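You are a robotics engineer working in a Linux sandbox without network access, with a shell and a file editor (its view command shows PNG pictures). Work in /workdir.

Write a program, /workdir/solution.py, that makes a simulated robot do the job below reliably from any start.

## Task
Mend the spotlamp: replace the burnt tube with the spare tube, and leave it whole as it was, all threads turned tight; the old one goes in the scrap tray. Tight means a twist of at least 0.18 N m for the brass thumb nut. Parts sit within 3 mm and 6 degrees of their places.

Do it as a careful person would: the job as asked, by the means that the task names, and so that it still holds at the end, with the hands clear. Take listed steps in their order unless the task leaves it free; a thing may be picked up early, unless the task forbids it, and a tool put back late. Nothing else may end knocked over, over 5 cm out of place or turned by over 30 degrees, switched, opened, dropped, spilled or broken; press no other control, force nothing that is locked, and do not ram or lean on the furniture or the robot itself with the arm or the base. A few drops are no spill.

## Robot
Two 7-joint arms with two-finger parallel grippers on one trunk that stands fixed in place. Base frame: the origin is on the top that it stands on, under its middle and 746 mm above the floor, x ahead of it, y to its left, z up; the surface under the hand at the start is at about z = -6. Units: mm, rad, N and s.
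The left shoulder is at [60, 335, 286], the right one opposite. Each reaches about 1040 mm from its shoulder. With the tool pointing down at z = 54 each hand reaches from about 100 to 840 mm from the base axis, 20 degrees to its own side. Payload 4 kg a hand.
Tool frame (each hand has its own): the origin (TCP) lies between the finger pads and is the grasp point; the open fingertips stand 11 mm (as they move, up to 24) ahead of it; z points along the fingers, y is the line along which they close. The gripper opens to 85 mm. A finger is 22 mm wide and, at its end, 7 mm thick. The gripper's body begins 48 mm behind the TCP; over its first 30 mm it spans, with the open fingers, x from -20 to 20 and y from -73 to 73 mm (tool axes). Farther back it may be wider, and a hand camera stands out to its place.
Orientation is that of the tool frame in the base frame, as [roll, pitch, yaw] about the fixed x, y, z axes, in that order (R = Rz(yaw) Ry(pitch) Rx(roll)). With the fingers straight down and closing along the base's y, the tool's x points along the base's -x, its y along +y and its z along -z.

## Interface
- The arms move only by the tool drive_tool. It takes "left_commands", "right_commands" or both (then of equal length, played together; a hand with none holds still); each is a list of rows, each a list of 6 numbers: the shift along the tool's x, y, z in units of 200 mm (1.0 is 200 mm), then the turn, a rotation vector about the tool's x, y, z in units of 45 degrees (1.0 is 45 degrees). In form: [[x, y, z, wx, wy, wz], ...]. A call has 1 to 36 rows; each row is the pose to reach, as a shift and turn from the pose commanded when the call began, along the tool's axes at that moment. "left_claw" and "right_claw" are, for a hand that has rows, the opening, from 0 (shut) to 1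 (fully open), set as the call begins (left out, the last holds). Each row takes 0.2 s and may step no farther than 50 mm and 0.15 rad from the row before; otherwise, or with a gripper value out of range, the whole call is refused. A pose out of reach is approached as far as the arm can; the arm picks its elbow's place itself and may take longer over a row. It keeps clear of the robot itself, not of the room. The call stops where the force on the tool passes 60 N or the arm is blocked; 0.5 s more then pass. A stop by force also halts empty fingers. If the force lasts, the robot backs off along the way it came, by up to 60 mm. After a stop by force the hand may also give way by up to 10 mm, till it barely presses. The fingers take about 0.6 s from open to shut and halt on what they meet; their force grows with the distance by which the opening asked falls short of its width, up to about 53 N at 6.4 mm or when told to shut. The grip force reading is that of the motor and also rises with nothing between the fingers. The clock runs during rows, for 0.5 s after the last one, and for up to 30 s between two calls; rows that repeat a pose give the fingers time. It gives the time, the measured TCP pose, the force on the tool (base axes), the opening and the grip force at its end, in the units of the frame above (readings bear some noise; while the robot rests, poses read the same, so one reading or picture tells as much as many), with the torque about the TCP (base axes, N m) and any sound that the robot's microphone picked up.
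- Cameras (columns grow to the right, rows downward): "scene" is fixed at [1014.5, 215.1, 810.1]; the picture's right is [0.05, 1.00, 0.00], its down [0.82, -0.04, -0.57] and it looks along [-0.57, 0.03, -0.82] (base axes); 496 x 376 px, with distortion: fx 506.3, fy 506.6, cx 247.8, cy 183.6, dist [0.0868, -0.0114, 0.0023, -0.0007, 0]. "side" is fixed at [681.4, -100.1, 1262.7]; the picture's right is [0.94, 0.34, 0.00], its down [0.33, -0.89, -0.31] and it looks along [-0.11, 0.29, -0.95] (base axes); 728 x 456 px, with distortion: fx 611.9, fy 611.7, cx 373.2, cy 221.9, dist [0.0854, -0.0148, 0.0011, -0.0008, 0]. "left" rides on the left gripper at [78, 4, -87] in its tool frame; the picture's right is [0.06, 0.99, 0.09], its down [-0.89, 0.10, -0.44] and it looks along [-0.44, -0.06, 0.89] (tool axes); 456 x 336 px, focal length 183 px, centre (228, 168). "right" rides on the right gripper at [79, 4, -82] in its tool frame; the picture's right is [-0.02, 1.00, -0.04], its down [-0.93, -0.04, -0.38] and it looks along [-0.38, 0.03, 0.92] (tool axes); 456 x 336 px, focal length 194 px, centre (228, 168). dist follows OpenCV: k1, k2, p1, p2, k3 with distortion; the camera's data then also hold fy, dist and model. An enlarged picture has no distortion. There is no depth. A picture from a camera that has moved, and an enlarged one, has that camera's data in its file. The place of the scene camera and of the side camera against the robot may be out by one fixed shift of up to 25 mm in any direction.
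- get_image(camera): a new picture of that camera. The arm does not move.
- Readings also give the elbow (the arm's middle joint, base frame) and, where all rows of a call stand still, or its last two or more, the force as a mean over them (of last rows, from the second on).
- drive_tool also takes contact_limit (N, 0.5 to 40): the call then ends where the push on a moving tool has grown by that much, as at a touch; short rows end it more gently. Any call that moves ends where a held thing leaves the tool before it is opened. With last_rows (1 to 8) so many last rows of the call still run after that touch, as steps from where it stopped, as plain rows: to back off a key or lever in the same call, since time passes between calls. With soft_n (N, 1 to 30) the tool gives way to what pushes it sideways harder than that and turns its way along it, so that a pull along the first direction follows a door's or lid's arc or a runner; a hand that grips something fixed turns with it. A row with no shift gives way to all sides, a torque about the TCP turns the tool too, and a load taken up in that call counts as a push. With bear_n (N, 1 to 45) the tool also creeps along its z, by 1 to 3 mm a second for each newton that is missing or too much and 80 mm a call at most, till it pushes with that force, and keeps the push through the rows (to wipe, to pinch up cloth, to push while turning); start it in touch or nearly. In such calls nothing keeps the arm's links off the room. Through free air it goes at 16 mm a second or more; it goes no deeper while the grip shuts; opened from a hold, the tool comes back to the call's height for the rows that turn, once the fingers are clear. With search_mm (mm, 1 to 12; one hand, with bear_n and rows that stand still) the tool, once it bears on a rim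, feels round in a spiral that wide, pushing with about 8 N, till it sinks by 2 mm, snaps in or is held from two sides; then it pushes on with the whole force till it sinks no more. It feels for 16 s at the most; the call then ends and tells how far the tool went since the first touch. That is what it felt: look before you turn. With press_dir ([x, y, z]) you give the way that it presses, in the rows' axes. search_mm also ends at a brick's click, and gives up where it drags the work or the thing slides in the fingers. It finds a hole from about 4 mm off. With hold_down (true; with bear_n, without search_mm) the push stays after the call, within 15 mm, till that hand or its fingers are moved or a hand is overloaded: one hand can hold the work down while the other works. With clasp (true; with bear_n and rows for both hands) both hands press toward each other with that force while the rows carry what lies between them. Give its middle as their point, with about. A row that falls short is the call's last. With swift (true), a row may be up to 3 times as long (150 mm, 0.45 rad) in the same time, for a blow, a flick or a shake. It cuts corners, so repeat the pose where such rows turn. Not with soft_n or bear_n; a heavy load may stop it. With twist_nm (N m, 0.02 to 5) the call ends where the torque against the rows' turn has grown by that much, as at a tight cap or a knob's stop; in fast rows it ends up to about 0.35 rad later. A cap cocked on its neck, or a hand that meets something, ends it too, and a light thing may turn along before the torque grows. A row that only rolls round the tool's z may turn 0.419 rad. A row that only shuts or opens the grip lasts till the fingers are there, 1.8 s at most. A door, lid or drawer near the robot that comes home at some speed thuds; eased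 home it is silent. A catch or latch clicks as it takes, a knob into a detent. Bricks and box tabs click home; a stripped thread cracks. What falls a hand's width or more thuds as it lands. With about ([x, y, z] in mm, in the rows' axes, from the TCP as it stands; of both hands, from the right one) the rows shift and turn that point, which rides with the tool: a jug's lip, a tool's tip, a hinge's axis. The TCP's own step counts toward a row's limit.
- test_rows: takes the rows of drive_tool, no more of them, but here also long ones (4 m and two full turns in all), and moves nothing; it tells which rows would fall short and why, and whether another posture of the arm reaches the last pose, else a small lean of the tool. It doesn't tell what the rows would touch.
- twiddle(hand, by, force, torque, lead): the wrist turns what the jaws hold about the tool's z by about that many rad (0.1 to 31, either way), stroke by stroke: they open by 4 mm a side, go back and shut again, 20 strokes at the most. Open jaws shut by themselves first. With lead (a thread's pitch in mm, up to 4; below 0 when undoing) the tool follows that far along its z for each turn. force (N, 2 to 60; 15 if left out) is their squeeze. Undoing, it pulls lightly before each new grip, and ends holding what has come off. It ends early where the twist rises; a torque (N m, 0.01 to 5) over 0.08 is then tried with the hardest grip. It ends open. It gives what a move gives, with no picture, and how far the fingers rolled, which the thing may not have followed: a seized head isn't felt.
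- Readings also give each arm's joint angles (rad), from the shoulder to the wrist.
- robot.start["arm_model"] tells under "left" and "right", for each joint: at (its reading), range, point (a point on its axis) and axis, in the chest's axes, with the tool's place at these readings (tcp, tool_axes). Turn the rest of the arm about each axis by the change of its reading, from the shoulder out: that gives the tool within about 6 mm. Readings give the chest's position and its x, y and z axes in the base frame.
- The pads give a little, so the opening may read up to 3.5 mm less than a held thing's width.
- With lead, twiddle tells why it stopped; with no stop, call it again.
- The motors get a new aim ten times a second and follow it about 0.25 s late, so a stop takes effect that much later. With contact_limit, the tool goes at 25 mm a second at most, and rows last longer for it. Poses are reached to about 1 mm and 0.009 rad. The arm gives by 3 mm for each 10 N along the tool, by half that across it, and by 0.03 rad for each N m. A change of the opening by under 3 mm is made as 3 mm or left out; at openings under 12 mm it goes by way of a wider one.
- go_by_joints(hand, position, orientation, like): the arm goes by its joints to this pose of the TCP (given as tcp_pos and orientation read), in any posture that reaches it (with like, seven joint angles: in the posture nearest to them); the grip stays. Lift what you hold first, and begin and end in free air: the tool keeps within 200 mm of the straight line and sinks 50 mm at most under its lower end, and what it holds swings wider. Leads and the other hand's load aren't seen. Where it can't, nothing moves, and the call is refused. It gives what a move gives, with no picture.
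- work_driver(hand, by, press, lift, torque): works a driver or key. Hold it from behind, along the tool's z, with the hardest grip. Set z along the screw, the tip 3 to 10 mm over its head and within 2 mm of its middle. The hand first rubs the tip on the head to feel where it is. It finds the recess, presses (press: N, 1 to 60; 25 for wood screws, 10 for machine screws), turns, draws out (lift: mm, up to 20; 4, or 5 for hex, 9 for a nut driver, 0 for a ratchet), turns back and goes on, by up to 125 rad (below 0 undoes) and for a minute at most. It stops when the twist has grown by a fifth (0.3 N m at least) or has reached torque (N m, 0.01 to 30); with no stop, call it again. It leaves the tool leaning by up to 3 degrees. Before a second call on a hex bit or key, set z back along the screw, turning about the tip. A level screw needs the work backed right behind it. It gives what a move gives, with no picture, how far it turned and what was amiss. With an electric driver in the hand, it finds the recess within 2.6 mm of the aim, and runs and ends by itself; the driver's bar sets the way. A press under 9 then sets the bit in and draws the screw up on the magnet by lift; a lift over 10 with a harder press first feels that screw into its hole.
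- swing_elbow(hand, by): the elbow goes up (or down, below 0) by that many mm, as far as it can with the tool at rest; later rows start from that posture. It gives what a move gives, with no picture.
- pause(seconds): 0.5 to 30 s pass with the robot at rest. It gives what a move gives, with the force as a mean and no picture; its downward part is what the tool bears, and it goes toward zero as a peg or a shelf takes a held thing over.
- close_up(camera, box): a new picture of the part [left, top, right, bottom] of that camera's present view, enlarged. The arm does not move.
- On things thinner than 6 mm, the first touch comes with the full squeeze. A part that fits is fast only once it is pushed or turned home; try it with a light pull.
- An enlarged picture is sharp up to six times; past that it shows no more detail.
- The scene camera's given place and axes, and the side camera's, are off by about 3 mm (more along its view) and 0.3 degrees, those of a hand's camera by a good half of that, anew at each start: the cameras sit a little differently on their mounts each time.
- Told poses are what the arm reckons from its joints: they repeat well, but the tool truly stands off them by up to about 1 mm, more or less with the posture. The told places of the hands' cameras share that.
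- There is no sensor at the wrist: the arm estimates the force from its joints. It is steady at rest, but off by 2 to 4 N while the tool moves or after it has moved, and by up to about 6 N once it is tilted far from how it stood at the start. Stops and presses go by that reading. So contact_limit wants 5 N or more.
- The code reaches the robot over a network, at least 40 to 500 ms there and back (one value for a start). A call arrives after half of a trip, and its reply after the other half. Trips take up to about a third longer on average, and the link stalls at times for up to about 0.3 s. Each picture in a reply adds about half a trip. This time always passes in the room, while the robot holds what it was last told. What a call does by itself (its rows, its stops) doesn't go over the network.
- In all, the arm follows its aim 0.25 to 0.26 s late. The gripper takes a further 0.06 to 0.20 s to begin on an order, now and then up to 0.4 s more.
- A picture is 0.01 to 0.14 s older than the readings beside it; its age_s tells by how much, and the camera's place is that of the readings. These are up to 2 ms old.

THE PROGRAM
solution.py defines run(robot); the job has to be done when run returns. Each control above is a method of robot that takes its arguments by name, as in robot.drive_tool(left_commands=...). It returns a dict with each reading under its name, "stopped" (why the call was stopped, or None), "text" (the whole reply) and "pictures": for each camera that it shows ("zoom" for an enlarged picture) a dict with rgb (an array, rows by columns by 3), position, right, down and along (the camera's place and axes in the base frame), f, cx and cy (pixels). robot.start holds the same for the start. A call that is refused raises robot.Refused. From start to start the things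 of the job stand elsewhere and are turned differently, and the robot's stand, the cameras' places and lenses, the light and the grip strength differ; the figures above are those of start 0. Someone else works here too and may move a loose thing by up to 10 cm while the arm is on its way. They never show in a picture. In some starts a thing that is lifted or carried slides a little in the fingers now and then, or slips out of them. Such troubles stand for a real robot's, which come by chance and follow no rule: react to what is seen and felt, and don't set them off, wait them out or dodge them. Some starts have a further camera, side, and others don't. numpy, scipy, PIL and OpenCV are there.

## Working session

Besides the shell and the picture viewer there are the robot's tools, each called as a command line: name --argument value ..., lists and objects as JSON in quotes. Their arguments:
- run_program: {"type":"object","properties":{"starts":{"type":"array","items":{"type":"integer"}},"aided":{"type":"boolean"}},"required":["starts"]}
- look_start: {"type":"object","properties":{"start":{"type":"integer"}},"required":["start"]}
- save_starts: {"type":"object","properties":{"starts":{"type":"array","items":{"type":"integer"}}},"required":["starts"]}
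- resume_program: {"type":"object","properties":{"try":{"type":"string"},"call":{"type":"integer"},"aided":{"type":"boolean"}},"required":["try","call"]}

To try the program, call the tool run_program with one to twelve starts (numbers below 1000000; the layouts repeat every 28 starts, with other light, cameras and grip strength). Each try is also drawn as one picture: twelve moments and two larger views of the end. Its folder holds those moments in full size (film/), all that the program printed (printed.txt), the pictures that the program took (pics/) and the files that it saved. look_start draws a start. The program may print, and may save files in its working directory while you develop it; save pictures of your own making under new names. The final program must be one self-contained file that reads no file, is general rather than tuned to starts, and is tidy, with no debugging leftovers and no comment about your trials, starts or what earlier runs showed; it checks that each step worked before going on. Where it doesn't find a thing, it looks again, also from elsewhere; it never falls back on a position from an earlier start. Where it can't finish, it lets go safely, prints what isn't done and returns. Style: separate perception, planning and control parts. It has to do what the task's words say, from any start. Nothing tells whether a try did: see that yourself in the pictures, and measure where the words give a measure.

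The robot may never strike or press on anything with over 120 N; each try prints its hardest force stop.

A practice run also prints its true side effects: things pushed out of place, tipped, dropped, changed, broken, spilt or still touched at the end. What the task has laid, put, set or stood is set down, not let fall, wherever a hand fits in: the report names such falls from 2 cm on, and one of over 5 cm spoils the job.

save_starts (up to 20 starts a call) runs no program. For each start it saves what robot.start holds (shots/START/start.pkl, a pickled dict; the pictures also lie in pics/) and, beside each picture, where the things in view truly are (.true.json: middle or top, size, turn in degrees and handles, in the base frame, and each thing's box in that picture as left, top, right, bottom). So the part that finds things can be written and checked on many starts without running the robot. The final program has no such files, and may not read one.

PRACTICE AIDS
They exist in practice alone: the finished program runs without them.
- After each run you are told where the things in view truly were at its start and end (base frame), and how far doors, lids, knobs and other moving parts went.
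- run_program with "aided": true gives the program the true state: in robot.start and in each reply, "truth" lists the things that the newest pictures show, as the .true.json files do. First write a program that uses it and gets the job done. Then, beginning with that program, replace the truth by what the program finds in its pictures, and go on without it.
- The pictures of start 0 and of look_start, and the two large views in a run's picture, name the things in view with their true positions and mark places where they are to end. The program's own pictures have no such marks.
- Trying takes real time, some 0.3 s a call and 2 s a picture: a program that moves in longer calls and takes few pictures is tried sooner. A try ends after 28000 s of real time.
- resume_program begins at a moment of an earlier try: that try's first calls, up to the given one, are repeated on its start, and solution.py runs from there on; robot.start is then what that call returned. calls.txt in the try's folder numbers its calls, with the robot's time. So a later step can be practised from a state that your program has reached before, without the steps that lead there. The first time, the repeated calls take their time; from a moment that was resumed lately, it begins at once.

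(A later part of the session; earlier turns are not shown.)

View /workdir/runs/051_start127/film.png

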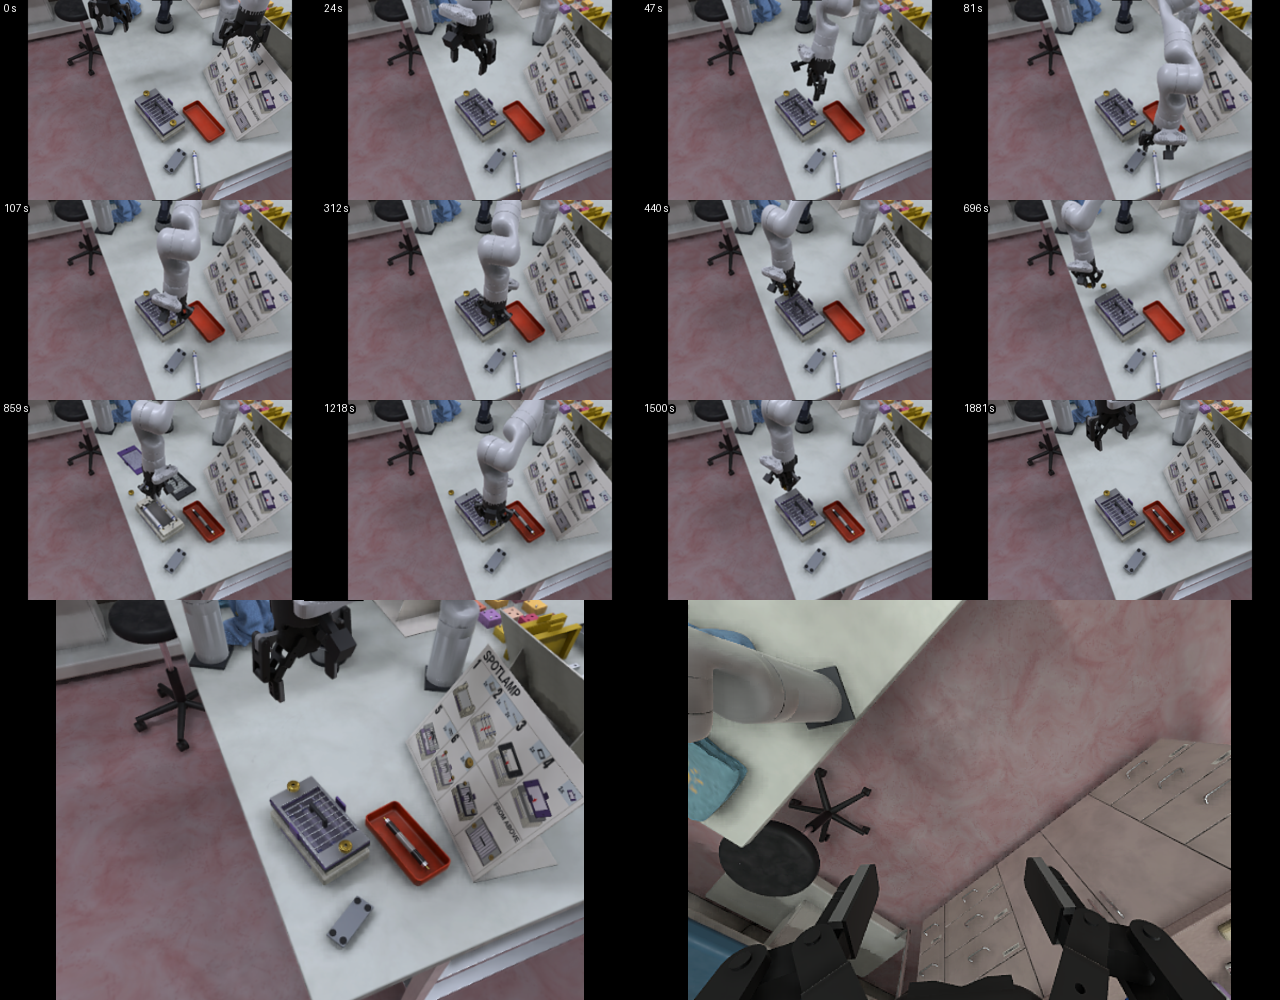

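```bash
cd /workdir && wc -l src/*.py && md5sum solution.py && cat src/a_geometry.py src/b_vision.py
```

```text
   135 src/a_geometry.py
   250 src/b_vision.py
   158 src/c_shapes.py
   260 src/d_find.py
   250 src/f_plan.py
   177 src/g_hand.py
   828 src/h_job.py
  2058 total
8c6e7d521d7f09b7ae803806c4f98151  solution.py
"""Mend the spotlamp: open it, swap the burnt tube for the spare and close it again.

Perception fits edge models of the parts to the hand camera's pictures, planning chooses the arm,
the grips and the places to lay parts aside, and control carries the steps out and checks them.
Lengths are in mm, angles in rad.
"""
from contextlib import suppress
from dataclasses import dataclass, replace
from itertools import combinations, cycle, product, takewhile, zip_longest

import cv2
import numpy as np
from scipy import ndimage
from scipy.optimize import least_squares
from scipy.spatial import KDTree
from scipy.spatial.transform import Rotation

# ======================================================================================
# Geometry
# ======================================================================================

EX, EY, UP = np.eye(3)
norm = np.linalg.norm


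class Trouble(Exception):
    """A step could not be done."""


def vec(*values):
    return np.array(values, float)


def unit(v):
    return v / np.maximum(norm(v, axis=-1, keepdims=True), 1e-9)


def wrap(angle, period=2 * np.pi):
    return (angle + period / 2) % period - period / 2


def turn(rotvec):
    return Rotation.from_rotvec(rotvec).as_matrix()


def turn_of(matrix):
    return Rotation.from_matrix(matrix).as_rotvec()


def bearing(v):
    return np.arctan2(v[1], v[0])


def towards(angle):
    return vec(np.cos(angle), np.sin(angle), 0)


def both_ways(angle):
    return angle, angle + np.pi


def at_height(point, z):
    return vec(point[0], point[1], z)


def apart(a, b):
    """Distance as seen from above."""
    return norm(a[:2] - b[:2])


@dataclass
class Pose:
    p: np.ndarray
    R: np.ndarray

    def __call__(self, points):
        return np.asarray(points, float) @ self.R.T + self.p

    def __mul__(self, other):
        return Pose(self(other.p), self.R @ other.R)

    def inverse(self):
        return Pose(-self.R.T @ self.p, self.R.T)

    def shifted(self, by):
        return Pose(self.p + by, self.R)

    def turned(self, rotvec, about):
        R = turn(rotvec)
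        return Pose(about + R @ (self.p - about), R @ self.R)

    def part_way(self, share):
        return Pose(share * self.p, turn(share * turn_of(self.R)))

    def half_turned(self):
        """The same place, turned end for end."""
        return Pose(self.p, self.R @ np.diag([-1., -1., 1.]))

    def facing(self, direction):
        """Of the two ways round, the one whose x axis lies nearer to the direction."""
        return self if self.R[:, 0] @ direction >= 0 else self.half_turned()

    def unrolled(self):
        """The same x axis, with the y axis level."""
        return self.turned(-self.R[:, 0] * np.arctan2(self.R[2, 1], self.R[2, 2]), self.p)

    @property
    def yaw(self):
        return bearing(self.R[:, 0])

    @property
    def tilt(self):
        return np.arccos(np.clip(self.R[2, 2], -1, 1))


def level(point, yaw):
    return Pose(np.array(point, float), turn(UP * yaw))


def tool_axes(heading, lean=(0., 0., 0.)):
    """Fingers down with the tool's x (the camera's side) along the heading, then leant."""
    return turn(lean) @ turn(UP * heading) @ np.diag([1., -1., -1.])


def heading_and_lean(R):
    axis = np.cross(-UP, R[:, 2])
    lean = unit(axis) * np.arctan2(norm(axis), -R[2, 2])
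    return bearing(turn(-lean) @ R[:, 0]), lean


def tip_ahead(opening):
    """How far the fingertips stand ahead of the TCP: they swing on links as the grip opens."""
    return np.interp(opening, (0, 20, 40, 60, 85), (24, 23.7, 22, 18.5, 11))


# ======================================================================================
# Perception: cameras and the fitting of edge models
# ======================================================================================

def blocked(points, eye, boxes):
    """Which points an axis-aligned box hides from the eye."""
    hidden = np.zeros(len(points), bool)
    way = eye - points
    way = np.where(np.abs(way) < 1e-6, 1e-6, way)
    for low, high in boxes:
        a, b = (low - points) / way, (high - points) / way
        enter, leave = np.minimum(a, b).max(1), np.maximum(a, b).min(1)
        hidden |= (enter < leave) & (leave > 0) & (enter < 1)
    return hidden


def hand_boxes(opening):
    """Fingers, links and body of the gripper in the tool frame, a little oversize outward."""
    half, tip = opening / 2, tip_ahead(opening)
    boxes = [(vec(-40, -45, -150), vec(24, 45, -47))]
    for inner, outer, width, front, back in ((half - 0.4, half + 10, 13, tip + 2, -30),
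                                             (half, half + 19, 11, tip - 3, -30),
                                             (half, half + 30, 19, tip - 28, -40),
                                             (min(half, 8), half + 48, 22, tip - 42, -90)):
        boxes.append((vec(-width, inner, back), vec(width, outer, front)))
        boxes.append((vec(-width, -outer, back), vec(width, -inner, front)))
    return boxes


class View:
    """A picture with its camera. `mount` is the camera's error: a shift and a turn in its axes."""

    def __init__(self, picture, mount=None, tool=None, opening=85., light=None):
        self.rgb = np.asarray(picture["rgb"])
        self.size = vec(*self.rgb.shape[1::-1])
        self.told_eye = np.array(picture["position"], float)
        axes = np.column_stack([picture["right"], picture["down"], picture["along"]])
        self.told_axes = Rotation.from_matrix(axes).as_matrix()
        self.focal = vec(picture["f"], picture.get("fy", picture["f"]))
        self.centre = vec(picture["cx"], picture["cy"]) - 0.5
        dist = picture.get("dist")
        self.radial = (0., 0.) if dist is None else tuple(dist[:2])
        self.tool, self.opening = tool, opening  # DEV
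        self.covers = [] if tool is None else [(tool, hand_boxes(opening))]   # what is in the way: (frame, boxes)
        self.smooth = cv2.GaussianBlur(self.rgb.astype(np.float32), (0, 0), 0.7)
        self.light = light or np.percentile(self.smooth.max(2), 70)
        pixels = self.smooth[::3, ::3].reshape(-1, 3)
        self.white = 1 + np.median(pixels[pixels.min(1) >= np.percentile(pixels.min(1), 70)], 0)
        self.remount(np.zeros(6) if mount is None else mount)

    def remount(self, mount):
        self.mount = mount
        self.eye = self.told_eye + self.told_axes @ mount[:3]
        self.axes = self.told_axes @ turn(mount[3:])

    def _bulge(self, xy):
        r2 = np.minimum((xy ** 2).sum(-1, keepdims=True), 2.)
        return 1 + self.radial[0] * r2 + self.radial[1] * r2 ** 2

    def project(self, points):
        local = (np.asarray(points, float) - self.eye) @ self.axes
        xy = local[..., :2] / np.maximum(local[..., 2:], 1e-3)
        return xy * self._bulge(xy) * self.focal + self.centre

    def ray(self, pixel):
        xy = seen = (np.asarray(pixel, float) - self.centre) / self.focal
        for _ in range(4):
            xy = seen / self._bulge(xy)
        return unit(np.concatenate([xy, np.ones_like(xy[..., :1])], -1) @ self.axes.T)

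    def on_plane(self, pixel, z):
        ray = self.ray(pixel)
        return self.eye + ray * (z - self.eye[2]) / np.minimum(ray[..., 2:], -1e-3)

    def pixels_per_mm(self, points):
        return self.focal[0] / np.maximum((points - self.eye) @ self.axes[:, 2], 1.)

    def shows(self, points, border=3):
        pixels = self.project(points)
        shown = ((pixels > border) & (pixels < self.size - 1 - border)).all(-1)
        for frame, boxes in self.covers:
            local = frame.inverse()
            shown[shown] = ~blocked(local(points[shown]), local(self.eye), boxes)
        return shown

    def box_round(self, points, margin):
        """The part of the picture, of its own proportions, that holds the points and a margin in mm."""
        points = np.atleast_2d(points)
        pixels = np.clip(self.project(points), 0, self.size)
        extent = np.ptp(pixels, axis=0) + 2 * margin * self.pixels_per_mm(points).max()
        half = self.size / 2 * np.clip((extent / self.size).max(), 1 / 6, 0.95)
        middle = np.clip((pixels.min(0) + pixels.max(0)) / 2, half, self.size - half)
        return [int(round(x)) for x in (*(middle - half), *(middle + half))]

    def colours(self, pixels):
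        flat = np.clip(pixels.reshape(-1, 2), -1e4, 1e4).astype(np.float32)
        grid = np.resize(flat, (len(flat) // 512 + 1, 512, 2))
        values = cv2.remap(self.smooth, grid, None, cv2.INTER_LINEAR, borderMode=cv2.BORDER_REPLICATE)
        return values.reshape(-1, 3)[:len(flat)].reshape(pixels.shape[:-1] + (3,))


class Shape:
    """The edges of a part in its own frame, at nominal size."""

    def __init__(self):
        self.edges, self.rods, self.solids = [], [], []

    def _add(self, points, tangents, face, other_face, crease):
        rows = np.broadcast_arrays(points, tangents, face, other_face, float(crease))
        self.edges.append(np.stack(rows, 1))

    def line(self, a, b, face=UP, other_face=UP, crease=True):
        """An edge between two faces; unless a crease, it counts only where it is the outline."""
        a, b = vec(*a), vec(*b)
        count = max(2, int(norm(b - a) / 2.5))
        shares = (np.arange(count)[:, None] + 1) / (count + 1)
        self._add(a + shares * (b - a), unit(b - a), face, other_face, crease)

    def walls(self, low, high, inward=False, foot=True, crease=False):
        """The edges of an upright box or, inward, of a window."""
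        corners = [(low[0], low[1]), (high[0], low[1]), (high[0], high[1]), (low[0], high[1])]
        for a, b, out in zip(corners, corners[1:] + corners[:1], (-EY, EX, EY, -EX)):
            out = -out if inward else out
            self.line((*a, high[2]), (*b, high[2]), UP, out, crease)
            if foot:
                self.line((*a, low[2]), (*b, low[2]), -UP, out, False)

    def ring(self, centre, radius, axis=UP, count=24, face=None, other_face=None, crease=True):
        """A round edge; a face given as +1 or -1 is the wall that looks outward or inward."""
        angles = np.arange(count)[:, None] * 2 * np.pi / count
        out = np.cos(angles) * EY + np.sin(angles) * np.cross(axis, EY)
        faces = [axis if f is None else out * f if np.isscalar(f) else f for f in (face, other_face)]
        self._add(vec(*centre) + radius * out, np.cross(axis, out), *faces, crease)

    def rod(self, a, b, radius, count):
        self.rods.append((np.linspace(a, b, count), unit(vec(*b) - vec(*a)), radius))

    def solid(self, a, b):
        self.solids.append((np.minimum(a, b) + 0.2, np.maximum(a, b) - 0.2))

    @property
    def radius(self):
        return norm(np.concatenate(self.edges)[:, 0, :2], axis=1).max()

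    def outline(self, eye):
        """Points on the edges that show from the eye, and their tangents."""
        points, tangents, face, other, crease = np.concatenate(self.edges).transpose(1, 0, 2)
        sight = unit(eye - points)
        one, two = (sight * face).sum(1), (sight * other).sum(1)
        shown = np.where(crease[:, 0] > 0, np.maximum(one, two) > 0.3, one * two < 0)
        found = [(points[shown], tangents[shown])]
        for core, along, radius in self.rods:
            aside = radius * unit(np.cross(along, eye - core))
            found += [(edge, np.broadcast_to(along, core.shape)) for edge in (core + aside, core - aside)]
        points, tangents = (np.concatenate(column) for column in zip(*found))
        free = ~blocked(points, eye, self.solids)
        return points[free], tangents[free]


@dataclass
class Matches:
    """Model points of one view and the picture's edges that were found for them."""
    view: View
    local: np.ndarray
    normals: np.ndarray
    targets: np.ndarray
    weights: np.ndarray


def match_edges(shape, pose, scale, view, reach):
    """Seek the picture's edge across each model edge, up to `reach` mm to either side."""
    local, tangents = shape.outline(pose.inverse()(view.eye) / scale)
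    shown = view.shows(pose(local * scale))
    if shown.sum() < 4:
        return None
    local, tangents = local[shown], tangents[shown]
    points = pose(local * scale)
    pixels = view.project(points)
    along = unit(view.project(points + 0.1 * tangents @ pose.R.T) - pixels)
    normals = along[:, ::-1] * (1, -1)
    span = np.clip(reach * view.pixels_per_mm(points), 1.5, 40)[:, None]
    steps = np.arange(-np.ceil(span.max()) - 1, np.ceil(span.max()) + 1.1, 0.5)
    lines = pixels[:, None] + steps[:, None] * normals[:, None]
    profile = np.mean([view.colours(lines + k * along[:, None]) for k in (-1.5, 0, 1.5)], 0)
    change = profile[:, 2:] - profile[:, :-2]
    grey = change.mean(2, keepdims=True)
    strength = np.hypot(grey[..., 0], 1.2 * norm(change - grey, axis=2))
    strength *= np.sqrt(150 / (profile[:, 1:-1].mean(2) + 30))
    before, here, after, steps = strength[:, :-2], strength[:, 1:-1], strength[:, 2:], steps[2:-2]
    peaks = (here >= before) & (here > after) & (np.abs(steps) <= span)
    best = (peaks * np.sqrt(here) * np.exp(-0.7 * (steps / span) ** 2)).argmax(1)
    pick = np.arange(len(best)), best
    bend = np.maximum(2 * here[pick] - before[pick] - after[pick], 1e-6)
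    offsets = steps[best] + np.clip(0.25 * (after[pick] - before[pick]) / bend, -0.25, 0.25)
    weights = peaks[pick] * np.clip((here[pick] - 2.5) / 6, 0, 1)
    return Matches(view, local, normals, pixels + offsets[:, None] * normals, weights)


def misses(found, pose, scale):
    """The matched points, how far (mm) each lies off its edge, and the way in which that grows."""
    view = found.view
    points = pose(found.local * scale)
    pixels = view.project(points)
    xy = (pixels - view.centre) / view.focal
    slope = np.column_stack([found.normals, -(found.normals * xy).sum(1)]) @ view.axes.T
    return points, ((pixels - found.targets) * found.normals).sum(1) / view.pixels_per_mm(points), slope


@dataclass
class Fit:
    pose: Pose
    scale: float
    support: float = 0.    # the share of the model's visible edges that the pictures bear out
    snugness: float = 0.   # and the share that they bear out very closely


FIXED = 1e-4
LYING = (15, 15, 0.3, FIXED, FIXED, 0.2)


def fit_shape(shape, pose, scale, views, play=LYING, reach=4., pivot=(0, 0, 0), stretch=1e-6):
    """Move a shape until its edges lie on those of the pictures.

    `play` is how far it may be off along and about its own axes (through `pivot`), `stretch` how far its scale may.
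    """
    spread, gone = np.r_[play, stretch], np.zeros(7)
    for width in np.r_[np.geomspace(reach, 0.8, 5), 0.8]:
        found = [match_edges(shape, pose, scale, view, width) for view in views]
        found = [f for f in found if f is not None]
        if not found:
            return Fit(pose, scale)
        for softness in (0.6 * width, 0.35 * width, 0.25 * width):
            hinge, rows, errors = pose(pivot), [], []
            for f in found:
                points, error, slope = misses(f, pose, scale)
                errors.append(error)
                rows.append(np.column_stack([slope @ pose.R, np.cross(points - hinge, slope) @ pose.R,
                                             (slope @ pose.R * f.local).sum(1)]))
            rows, errors = np.concatenate(rows) * spread, np.concatenate(errors)
            sure = np.concatenate([f.weights for f in found])
            weights = sure / (1 + (errors / softness) ** 2) / max(0.5, softness) ** 2
            step = -spread * np.linalg.solve(rows.T @ (rows * weights[:, None]) + np.eye(7),
                                             rows.T @ (weights * errors) + gone / spread)
            gone += step
            pose = pose.turned(pose.R @ step[3:6], hinge).shifted(pose.R @ step[:3])
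            scale += step[6]
    return Fit(pose, scale, np.mean((sure > 0.15) & (np.abs(errors) < 0.6)),
               np.mean(sure * np.exp(-(errors / 0.25) ** 2)))
```

```bash
cd /workdir && cat src/c_shapes.py src/d_find.py
```

```text
# ======================================================================================
# Perception: the lamp's parts. x runs from stud to stud; one scale factor sizes them all.
# ======================================================================================

STUD_X, STUD_TOP, STUD_RADIUS, HOLE_RADIUS = 86.7, 81., 2.6, 3.5
PLATE_X, BASE_X, BASE_Y, BLOCK_TOP, HANDLE_TOP = 96.3, 98., 56., 48.5, 27.6
SEAT_Y, SEAT_Z = (-32.2, 0., 32.2), 39.5
TUBE_RADIUS, TUBE_HALF, BAND_X = 7.4, 72., 49.2
NUT_RADIUS, NUT_HEIGHT, NUT_SEAT, PITCH = 11.5, 14.9, 69.7, 1.
TRAY_X, TRAY_Y, TRAY_TOP, TRAY_FLOOR = 88.8, 42., 27., 3.5
BOARD_WIDTH, BOARD_HEIGHT = 480., 305.   # the most that a standing leaflet measures


def plate_shape(half_width, window, foot, top):
    shape = Shape()
    shape.walls((-PLATE_X, -half_width, foot), (PLATE_X, half_width, top), crease=True)
    shape.walls((-window[0], -window[1], foot), (*window, top), inward=True, crease=True, foot=top - foot > 8)
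    for s in (-1, 1):
        shape.ring((s * STUD_X, 0, top), HOLE_RADIUS)
        shape.solid((s * window[0], -half_width, foot), (s * PLATE_X, half_width, top))
        shape.solid((-PLATE_X, s * window[1], foot), (PLATE_X, s * half_width, top))
    return shape


def screen_shape():
    shape = plate_shape(52, (63.5, 45), 0, 6)
    for low, high in ((52, 56.7), (-56.7, -52)):
        shape.walls((-14.5, low, 0), (14.5, high, 22), foot=False)
        shape.solid((-14.5, low, 0), (14.5, high, 22))
    return shape


def grille_shape(foot=0.):
    shape = plate_shape(50.4, (65.8, 45), foot, foot + 4.2)
    shape.walls((-26, -3.4, foot + 20.7), (26, 3.4, foot + HANDLE_TOP))
    shape.solid((-26, -3.4, foot + 20.7), (26, 3.4, foot + HANDLE_TOP))
    for x in np.linspace(-52.3, 52.3, 8):
        shape.rod((x, -42, foot + 2.4), (x, 42, foot + 2.4), 1., 10)
    return shape


def add_studs(shape, foot):
    for x in (-STUD_X, STUD_X):
        shape.rod((x, 0, foot + 2), (x, 0, STUD_TOP - 2), STUD_RADIUS, 12)
        shape.ring((x, 0, STUD_TOP - 0.8), STUD_RADIUS, other_face=1, crease=False)
        shape.ring((x, 0, STUD_TOP), STUD_RADIUS - 0.75)
    return shape


def tube_shape(rings):
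    shape = Shape()
    shape.rod((-54, 0, 0), (54, 0, 0), TUBE_RADIUS, 30)
    for s in (-1, 1):
        for x in rings:
            shape.ring((s * x, 0, 0), TUBE_RADIUS - 0.15, EX, face=1, other_face=1)
        shape.ring((s * 63.8, 0, 0), TUBE_RADIUS - 0.15, EX, face=s * EX, other_face=1, crease=False)
    return shape


def housing_shape():
    shape = Shape()
    for s in (-1, 1):
        low, high = sorted((s * 64.6, s * 92.8))
        shape.walls((low, -46.3, 24), (high, 46.3, BLOCK_TOP), foot=False, crease=True)
        shape.solid((low, -46.3, 24), (high, 46.3, BLOCK_TOP))
        shape.line((-62, s * 47.7, 24.5), (62, s * 47.7, 24.5))
    shape.walls((-BASE_X, -BASE_Y, 0.8), (BASE_X, BASE_Y, 24.5))
    return add_studs(shape, BLOCK_TOP + 5)


def nut_shape():
    shape = Shape()
    shape.ring((0, 0, NUT_HEIGHT - 0.2), 3., count=48)
    shape.ring((0, 0, NUT_HEIGHT - 0.7), NUT_RADIUS, count=60, other_face=1, crease=False)
    shape.ring((0, 0, 3.8), NUT_RADIUS, count=60, face=-UP, other_face=1, crease=False)
    return shape


def tray_shape():
    shape = Shape()
    for s in (-1, 1):
        shape.line((8 - TRAY_X, s * TRAY_Y, TRAY_TOP), (TRAY_X - 8, s * TRAY_Y, TRAY_TOP))
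        for start, end in ((8 - TRAY_Y, TRAY_Y - 9), (9 - TRAY_Y, TRAY_Y - 8)):
            shape.line((s * TRAY_X, start, TRAY_TOP), (s * TRAY_X, end, TRAY_TOP))
    return shape


def colour_masks(rgb, view):
    """Which of these pixels of a view have each of the colours that matter here, once its cast is taken out."""
    rgb = np.asarray(rgb / view.white, np.float32)
    hsv = cv2.cvtColor(rgb.reshape(-1, 1, 3), cv2.COLOR_RGB2HSV).reshape(rgb.shape) * (1, 1, view.white.max())
    (red, green, blue), (hue, saturation, value) = np.moveaxis(rgb, -1, 0), np.moveaxis(hsv, -1, 0)
    lit = value > 25
    return {"gold": (hue > 32) & (hue < 66) & (saturation > 0.24) & (red > 0.25),
            "brassy": (hue > 30) & (hue < 78) & (saturation > 0.15) & lit,   # gold, also where it glares
            "red": ((hue > 340) | (hue < 19)) & (saturation > 0.33) & lit,
            "purple": (hue > 235) & (hue < 305) & (saturation > 0.15) & lit,
            "blue": (blue > 1.07 * np.maximum(red, green) + 0.035) & (green > 0.94 * red),
            "pale": (value > 0.6 * view.light) & (saturation < 0.35),
            "dark": (value < 0.72 * view.light) & ((saturation < 0.3) | ~lit)}


def mirrored(xs, ys, z):
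    return np.array([(s * x, y, z) for s in (-1, 1) for x in xs for y in ys], float)


@dataclass(eq=False)
class Kind:
    """What a part looks like and how it is held."""
    shape: Shape
    half: tuple                   # half its length and width
    top: float                    # the height of its main edges over its origin
    colour: str
    marks: np.ndarray             # points that have that colour
    pinch: tuple = (0., 0., 0.)   # where the fingertips go
    width: float = 0.             # its width there
    seat: float = 0.              # the height of its origin in the lamp
    rest: float = 0.              # and on the table
    play: tuple = (15, 15, 8, 0.1, 0.1, 0.2)     # how far it may lie off a guess
    slack: tuple = (6, 1, 4, 0.1, 0.15, 0.02)    # how far it may shift in the fingers
    least: float = 0.72                          # the share of its edges that has to show

    @property
    def round(self):
        return self.half[0] == self.half[1]

    @property
    def tubular(self):
        return self.rest > 0

    def corners(self, start=-1., end=1.):
        """The corners of its top between two shares of its half length."""
        return np.array([(x * self.half[0], y * self.half[1], self.top) for x in (start, end) for y in (-1, 1)])


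END_BAR = (70, 76, 82, 90), (-40, -25, -12, 12, 25, 40)
HOUSING = Kind(housing_shape(), (BASE_X, BASE_Y), BLOCK_TOP, "pale", mirrored(*END_BAR, BLOCK_TOP),
               play=LYING, least=0.64)
RETAINER = Kind(plate_shape(52.3, (64.7, 44), 0, 11.2), (PLATE_X, 53), 11.2, "dark", mirrored(*END_BAR, 11.2),
                pinch=(0, 48.15, 1.5), width=8.3, seat=BLOCK_TOP)
SCREEN = Kind(screen_shape(), (PLATE_X, 57), 6, "purple", mirrored(*END_BAR, 6),
              pinch=(0, 54.35, 8.5), width=4.7, seat=59.8)
GRILLE = Kind(grille_shape(), (PLATE_X, 51), 4.2, "dark", mirrored((9, 15, 19, 23), (0,), 26),
              pinch=(0, 0, 11), width=6.8, seat=65.5)
SPARE = Kind(tube_shape((47, 51.4, 56.2)), (TUBE_HALF, 8), 0, "blue", mirrored((48.4, 49.2, 50), (-3, 0, 3), 6.6),
             pinch=(0, 0, -6), width=2 * TUBE_RADIUS, seat=SEAT_Z, rest=TUBE_RADIUS,
             play=(15, 15, 12, FIXED, 0.15, 0.2), slack=(6, 1, 4, FIXED, 0.15, 0.02))
BURNT = replace(SPARE, shape=tube_shape((25.3, 56.2)), colour="dark", marks=mirrored((32, 40, 48), (-3, 0, 3), 6.6),
                play=(15, 15, 0.5, FIXED, 0.005, 0.2), slack=(6, 1, 0.3, FIXED, 0.01, 0.02))
NUT = Kind(nut_shape(), (NUT_RADIUS, NUT_RADIUS), NUT_HEIGHT, "brassy", mirrored((5, 7, 9), (-4, 0, 4), NUT_HEIGHT),
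           pinch=(0, 0, 3), width=2 * NUT_RADIUS, seat=NUT_SEAT,
           play=(15, 15, 0.3, FIXED, FIXED, FIXED), slack=(4, 1, 0.3, FIXED, FIXED, FIXED))
TRAY = Kind(tray_shape(), (TRAY_X, TRAY_Y), TRAY_TOP, "red", mirrored((20, 45, 70), (-38, 38), 24),
            play=(15, 15, 3, FIXED, FIXED, 0.2))
SHUT_LAMP = grille_shape(GRILLE.seat)
STUDS = add_studs(Shape(), NUT_SEAT)


# ======================================================================================
# Perception: finding things
# ======================================================================================

MOUNT_PLAY = (2, 2, 3, 0.003, 0.003, 0.003)   # how far a hand's camera may sit off its told place


def blobs(view, colour, z, sizes):
    """Patches of a colour whose width, were they at height z, lies within `sizes`: their pixels."""
    mask = colour_masks(view.rgb, view)[colour].astype(np.uint8)
    mask = cv2.morphologyEx(mask, cv2.MORPH_CLOSE, np.ones((3, 3), np.uint8))
    count, labels, stats, centres = cv2.connectedComponentsWithStats(mask)
    found = []
    for k in range(1, count):
        point = view.on_plane(centres[k], z)
        width = np.sqrt(stats[k, cv2.CC_STAT_AREA]) / view.pixels_per_mm(point)
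        if sizes[0] < width < sizes[1] and norm(point) < 1200:
            found.append(np.argwhere(labels == k)[:, ::-1].astype(float))
    return found


def paired_blobs(view, colour, z, sizes, spans):
    """Level poses midway between two patches of a colour that lie a given span apart."""
    points = [view.on_plane(pixels.mean(0), z) for pixels in blobs(view, colour, z, sizes)]
    return [level((a + b) / 2, bearing(b - a)) for a, b in combinations(points, 2)
            if spans[0] < norm(a - b) < spans[1]]


def distinct(poses, gap):
    """The poses without those that lie within the gap of an earlier one."""
    kept = []
    for pose in poses:
        if all(apart(pose.p, other.p) > gap for other in kept):
            kept.append(pose)
    return kept


def guess_lamps(views):
    """Rough poses of the shut lamp, best first: two brass nuts with purple between, seen by many."""
    grid = np.array(list(product(np.linspace(-100, 100, 60), np.linspace(-62, 62, 40), [-12.])))
    guesses = []
    for view in views:
        for pose in paired_blobs(view, "gold", 76., (11, 45), (150, 215)):
            purple = colour_masks(view.colours(view.project(pose(grid))), view)["purple"].mean()
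            guesses.append((pose, 1 + min(10 * purple, 1.), view))

    def votes(pose):
        return sum(max([score * np.exp(-(apart(pose.p, other.p) / 45) ** 2
                                       - (wrap(pose.yaw - other.yaw, np.pi) / 0.2) ** 2)
                        for other, score, seen_by in guesses if seen_by is view], default=0.) for view in views)

    return [pose.shifted(-80 * UP)
            for pose in distinct(sorted((guess[0] for guess in guesses), key=votes, reverse=True), 60)]


class Grid:
    """A square of the base frame's x-y plane, cut into cells; arrays over it are [y, x]."""

    def __init__(self, centre, radius, cell):
        self.cell, self.count = cell, 2 * int(radius / cell)
        self.origin = np.asarray(centre[:2], float) - self.count // 2 * cell

    def points(self, z):
        x, y = np.meshgrid(*(self.origin[:, None] + self.cell * np.arange(self.count)))
        return np.stack([x, y, np.full_like(x, z)], -1)

    def index(self, points):
        return np.round((np.asarray(points)[..., :2] - self.origin) / self.cell).astype(int)

    def picture(self, view, z):
        """The view as if from straight above, true for height z, and the cells that it covers."""
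        points = self.points(z)
        return view.colours(view.project(points)), view.shows(points)


def search_shape(shape, scale, view, foot, top, centre, radius, yaws, count=4, cell=1.6):
    """Level poses near a centre at which the shape's edges best meet those of the picture."""
    z = foot + top * scale
    grid = Grid(centre, radius + 1.15 * scale * shape.radius, cell)
    picture, covered = grid.picture(view, z)
    gradient = np.gradient(np.sqrt(picture + 10), axis=(0, 1))
    field = ((gradient[1] + 1j * gradient[0]) ** 2).sum(2)
    field = ndimage.gaussian_filter(covered * field / (np.abs(field) + 0.06), 0.9)
    spectrum = np.fft.fft2(field)
    best, best_yaw = np.full(field.shape, -1.), np.zeros(field.shape)
    for yaw in yaws:
        pose = level(at_height(centre, foot), yaw)
        points, tangents = shape.outline(pose.inverse()(view.eye) / scale)
        sight = pose(points * scale) - view.eye
        flat = view.eye + sight * (z - view.eye[2]) / sight[:, 2:] - pose.p
        column, row = np.round(flat[:, :2] / cell).astype(int).T % grid.count
        template = np.zeros(field.shape, complex)
        np.add.at(template, (row, column), -((tangents @ pose.R.T) @ (1, 1j, 0)) ** 2 / len(points))
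        score = np.fft.ifft2(spectrum * np.fft.fft2(template).conj()).real
        best_yaw[score > best] = yaw
        best = np.maximum(best, score)
    places = grid.points(foot)
    peaks = (best == ndimage.maximum_filter(best, 7)) & (norm((places - centre)[..., :2], axis=2) <= radius)
    order = np.argsort(-best[peaks])[:count]
    return [level(place, yaw) for place, yaw in zip(places[peaks][order], best_yaw[peaks][order])]


def colour_share(kind, pose, scale, views):
    """The share of the part's coloured points that have its colour in the pictures."""
    marks = pose(kind.marks * scale)
    hits = [colour_masks(view.colours(view.project(marks)), view)[kind.colour][view.shows(marks)]
            for view in views]
    return np.concatenate(hits + [[False]]).mean()


def recognise(kind, guess, scale, views, play=None, pivot=(0, 0, 0), least=None, tries=40):
    """The part's pose, if the pictures show such a part about where it is guessed to be."""
    def best(fits):
        return max(fits, key=lambda f: f.support + f.snugness + 0.3 * colour_share(kind, f.pose, scale, views))

    play, least = play or kind.play, least or kind.least
    fit = best(fit_shape(kind.shape, guess, scale, views, play, reach, pivot) for reach in (1.2, 3., 8.))
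    spreads = np.geomspace(0.7, 2.5, tries)[:, None] * np.minimum(play, (4, 2, 5, 1, 1, 0.02))
    for step in spreads * np.random.default_rng(0).uniform(-1, 1, spreads.shape):
        if fit.support > least + 0.18:
            break
        start = guess.turned(guess.R @ step[3:], guess(pivot)).shifted(guess.R @ step[:3])
        fit = best([fit, fit_shape(kind.shape, start, scale, views, play, 6., pivot)])
    share = colour_share(kind, fit.pose, scale, views)
    trace("recognise", kind, guess, fit, share, views)  # DEV
    beyond_doubt = fit.support > least + 0.18 and (share > 0.1 or not kind.tubular)   # sheen may wash a colour out
    return fit.pose if beyond_doubt or fit.support > least and share > 0.3 else None


def guess_places(kind, scale, view, foot, centre, radius):
    """Rough poses, best first, at which a wide picture seems to show such a part lying at this height."""
    z = foot + kind.top * scale
    if kind.round:
        guesses = [level(at_height(view.on_plane(pixels.mean(0), z - 5), foot), 0.)
                   for pixels in blobs(view, "gold", z, (13, 50))]
    else:
        guesses = search_shape(kind.shape, scale, view, foot, kind.top, centre, radius,
                               np.linspace(0, np.pi, 72, endpoint=False), count=8, cell=2.)
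    if kind is SPARE:
        spans = 2 * BAND_X * scale * vec(0.9, 1.2)
        guesses += [pose.shifted(-5 * UP) for pose in paired_blobs(view, "blue", z + 5, (3, 22), spans)]
    fits = [fit_shape(kind.shape, guess, scale, [view], kind.play if kind.tubular else LYING, 7.)
            for guess in guesses if apart(guess.p, centre) < radius]
    shares = [colour_share(kind, fit.pose, scale, [view]) for fit in fits]
    rated = [(fit.support + 0.4 * share, fit.pose) for fit, share in zip(fits, shares)
             if share > 0.2 or fit.support > 0.85 and not kind.tubular]
    trace("rated", [(round(r, 2), g.p.round()) for r, g in sorted(rated, key=lambda pair: -pair[0])[:3]])  # DEV
    return distinct([pose for rating, pose in sorted(rated, key=lambda pair: -pair[0]) if rating > 0.65], 12)


def fit_shut_lamp(guess, view):
    """The shut lamp's pose and size in one picture from above; the two are not yet told apart well."""
    yaws = guess.yaw + np.arange(-0.2, 0.21, 0.025)
    fits = [fit_shape(SHUT_LAMP, pose, scale, [view], stretch=0.05) for scale in np.arange(0.91, 1.14, 0.03)
            for pose in search_shape(SHUT_LAMP, scale, view, guess.p[2], NUT_SEAT, guess.p, 50, yaws, 1)]
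    return max(fits, key=lambda fit: fit.support, default=Fit(guess, 1.))


def reconcile(sightings, scale, felt):
    """The lamp's pose and size and the camera's error, from sightings of the grille and the felt top of its handle.

    A sighting is a view with the pose found in it. Each bears the small error of the arm's posture at the time.
    """
    def misfit(x):
        mount, size = Pose(x[:3], turn(x[3:6])), x[10]
        grille = level(x[6:9] + GRILLE.seat * size * UP, x[9])
        errors = [x[:6] / MOUNT_PLAY, [(grille.p[2] + HANDLE_TOP * size - felt) / 0.4]]
        for view, pose in sightings:
            seen = Pose(view.eye, view.axes).inverse() * pose
            off = grille.inverse() * Pose(view.told_eye, view.told_axes) * mount * Pose(seen.p * size / scale, seen.R)
            errors.append(np.r_[off.p / 0.4, turn_of(off.R) / 0.003] * 180 / norm(seen.p))
        return np.concatenate(errors)

    last = sightings[-1][1]
    x = least_squares(misfit, np.r_[np.zeros(6), last.p - GRILLE.seat * scale * UP, last.yaw, scale], x_scale="jac").x
    return level(x[6:9], x[9]), x[10], x[:6]


def burnt_seat(lamp, scale, views):
    """Which of the lamp's seats holds the tube whose ends are blackened."""
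    def brightness(y):
        marks = lamp((BURNT.marks + (0, y, SEAT_Z)) * scale)
        return np.median(np.concatenate([view.colours(view.project(marks))[view.shows(marks)] for view in views]))

    ranked = sorted(SEAT_Y, key=brightness)
    return ranked[0] if brightness(ranked[0]) < 0.7 * brightness(ranked[1]) else None


def bare_table(views, grid, lamp):
    """The cells that show as plain table: even in tone and of the colour that surrounds the lamp."""
    points = grid.points(lamp.p[2])
    local = np.abs(lamp.inverse()(points))
    gap = np.maximum(local[..., 0] - BASE_X, local[..., 1] - BASE_Y)
    layers = []
    for view in views:
        tone = np.log(view.smooth + 12)
        rough = norm(tone - cv2.GaussianBlur(tone, (0, 0), 2.), axis=2)
        tint = cv2.GaussianBlur(tone[..., ::2] - tone[..., 1:2], (0, 0), 1.5)
        pixels = view.project(points).astype(np.float32)
        rough, tint = (cv2.remap(image, pixels, None, cv2.INTER_NEAREST)
                       for image in (cv2.blur(rough, (3, 3)), tint))
        layers.append((view.shows(points), rough, tint))
    near = [shown & (gap > 20) & (gap < 110) for shown, _, _ in layers]
    grain = np.percentile(np.concatenate([layer[1][cells] for layer, cells in zip(layers, near)]), 20)
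    colour = np.median(np.concatenate([tint[cells & (rough < 2 * grain)]
                                       for (_, rough, tint), cells in zip(layers, near)]), 0)
    bare = np.zeros(gap.shape, bool)
    for shown, rough, tint in layers:
        plain = shown & (rough < 0.015 + 2.2 * grain) & (norm(tint - colour, axis=2) < 0.09)
        labels, count = ndimage.label(ndimage.binary_opening(plain, iterations=2))
        if count:
            sizes = ndimage.sum(gap < 300, labels, np.arange(1, count + 1))
            bare |= labels == 1 + sizes.argmax()
    return bare


def tall_things(pairs, table):
    """Points on patterned things that stand high over the table, found by parallax in pairs of views."""
    points = [np.empty((0, 3))]
    for one, two in pairs:
        greys = [cv2.cvtColor(view.rgb, cv2.COLOR_RGB2GRAY) for view in (one, two)]
        corners = cv2.goodFeaturesToTrack(greys[0], 700, 0.01, 5).reshape(-1, 2)
        expected = two.project(one.on_plane(corners, table + 130)).astype(np.float32)
        tracked, found, _ = cv2.calcOpticalFlowPyrLK(*greys, corners, expected, winSize=(13, 13), maxLevel=2,
                                                     flags=cv2.OPTFLOW_USE_INITIAL_FLOW)
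        a, b, base = one.ray(corners), two.ray(tracked), two.eye - one.eye
        across = np.cross(a, b)
        met = one.eye + a * ((np.cross(base, b) * across).sum(1) / ((across ** 2).sum(1) + 1e-9))[:, None]
        alike = [cv2.matchTemplate(*(cv2.getRectSubPix(grey, (13, 13), pixel) for grey, pixel in zip(greys, pixels)),
                                   cv2.TM_CCOEFF_NORMED)[0, 0] > 0.85 for pixels in zip(corners, tracked)]
        points.append(met[(found[:, 0] > 0) & alike & (np.abs(unit(across) @ base) < 1.2)
                          & one.shows(met) & two.shows(met)])
    points = np.concatenate(points)
    points = points[(points[:, 2] > table + 50) & (points[:, 2] < table + 310)]
    return points[KDTree(points).query_ball_point(points, 25, return_length=True) > 4]


def whole_boards(points, cells):
    """Points that fill leaning boards, of which `points` show a part, and the room behind them, over the cells."""
    chance, filled = np.random.default_rng(0), [points]
    while len(points) > 25:
        a, b, c = points[chance.integers(len(points), size=(3, 400))]
        normals = unit(np.cross(b - a, c - a))
        leaning = np.abs(np.abs(normals[:, 2:]) - 0.5) < 0.3
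        on_face = max(leaning & (np.abs(((points - a[:, None]) * normals[:, None]).sum(2)) < 12), key=np.sum)
        face, points = points[on_face], points[~on_face]
        if len(face) < 25:
            break
        centre = face.mean(0)
        normal = np.linalg.svd(face - centre, full_matrices=False)[2][2]
        along = unit(np.cross(UP, normal))
        heights = (centre - cells) @ normal / normal[2]
        first, last = np.percentile(face @ along, (1, 99))
        more = np.clip(BOARD_WIDTH - (last - first), 25, len(face))
        under = (heights < 2 * BOARD_HEIGHT) & (first - more < cells @ along) & (cells @ along < last + more)
        filled += [cells[under & (heights > z)] + z * UP for z in np.arange(15, BOARD_HEIGHT, 15)]
        points = points[np.abs((points - centre) @ normal) > 40]
    return np.concatenate(filled)
```

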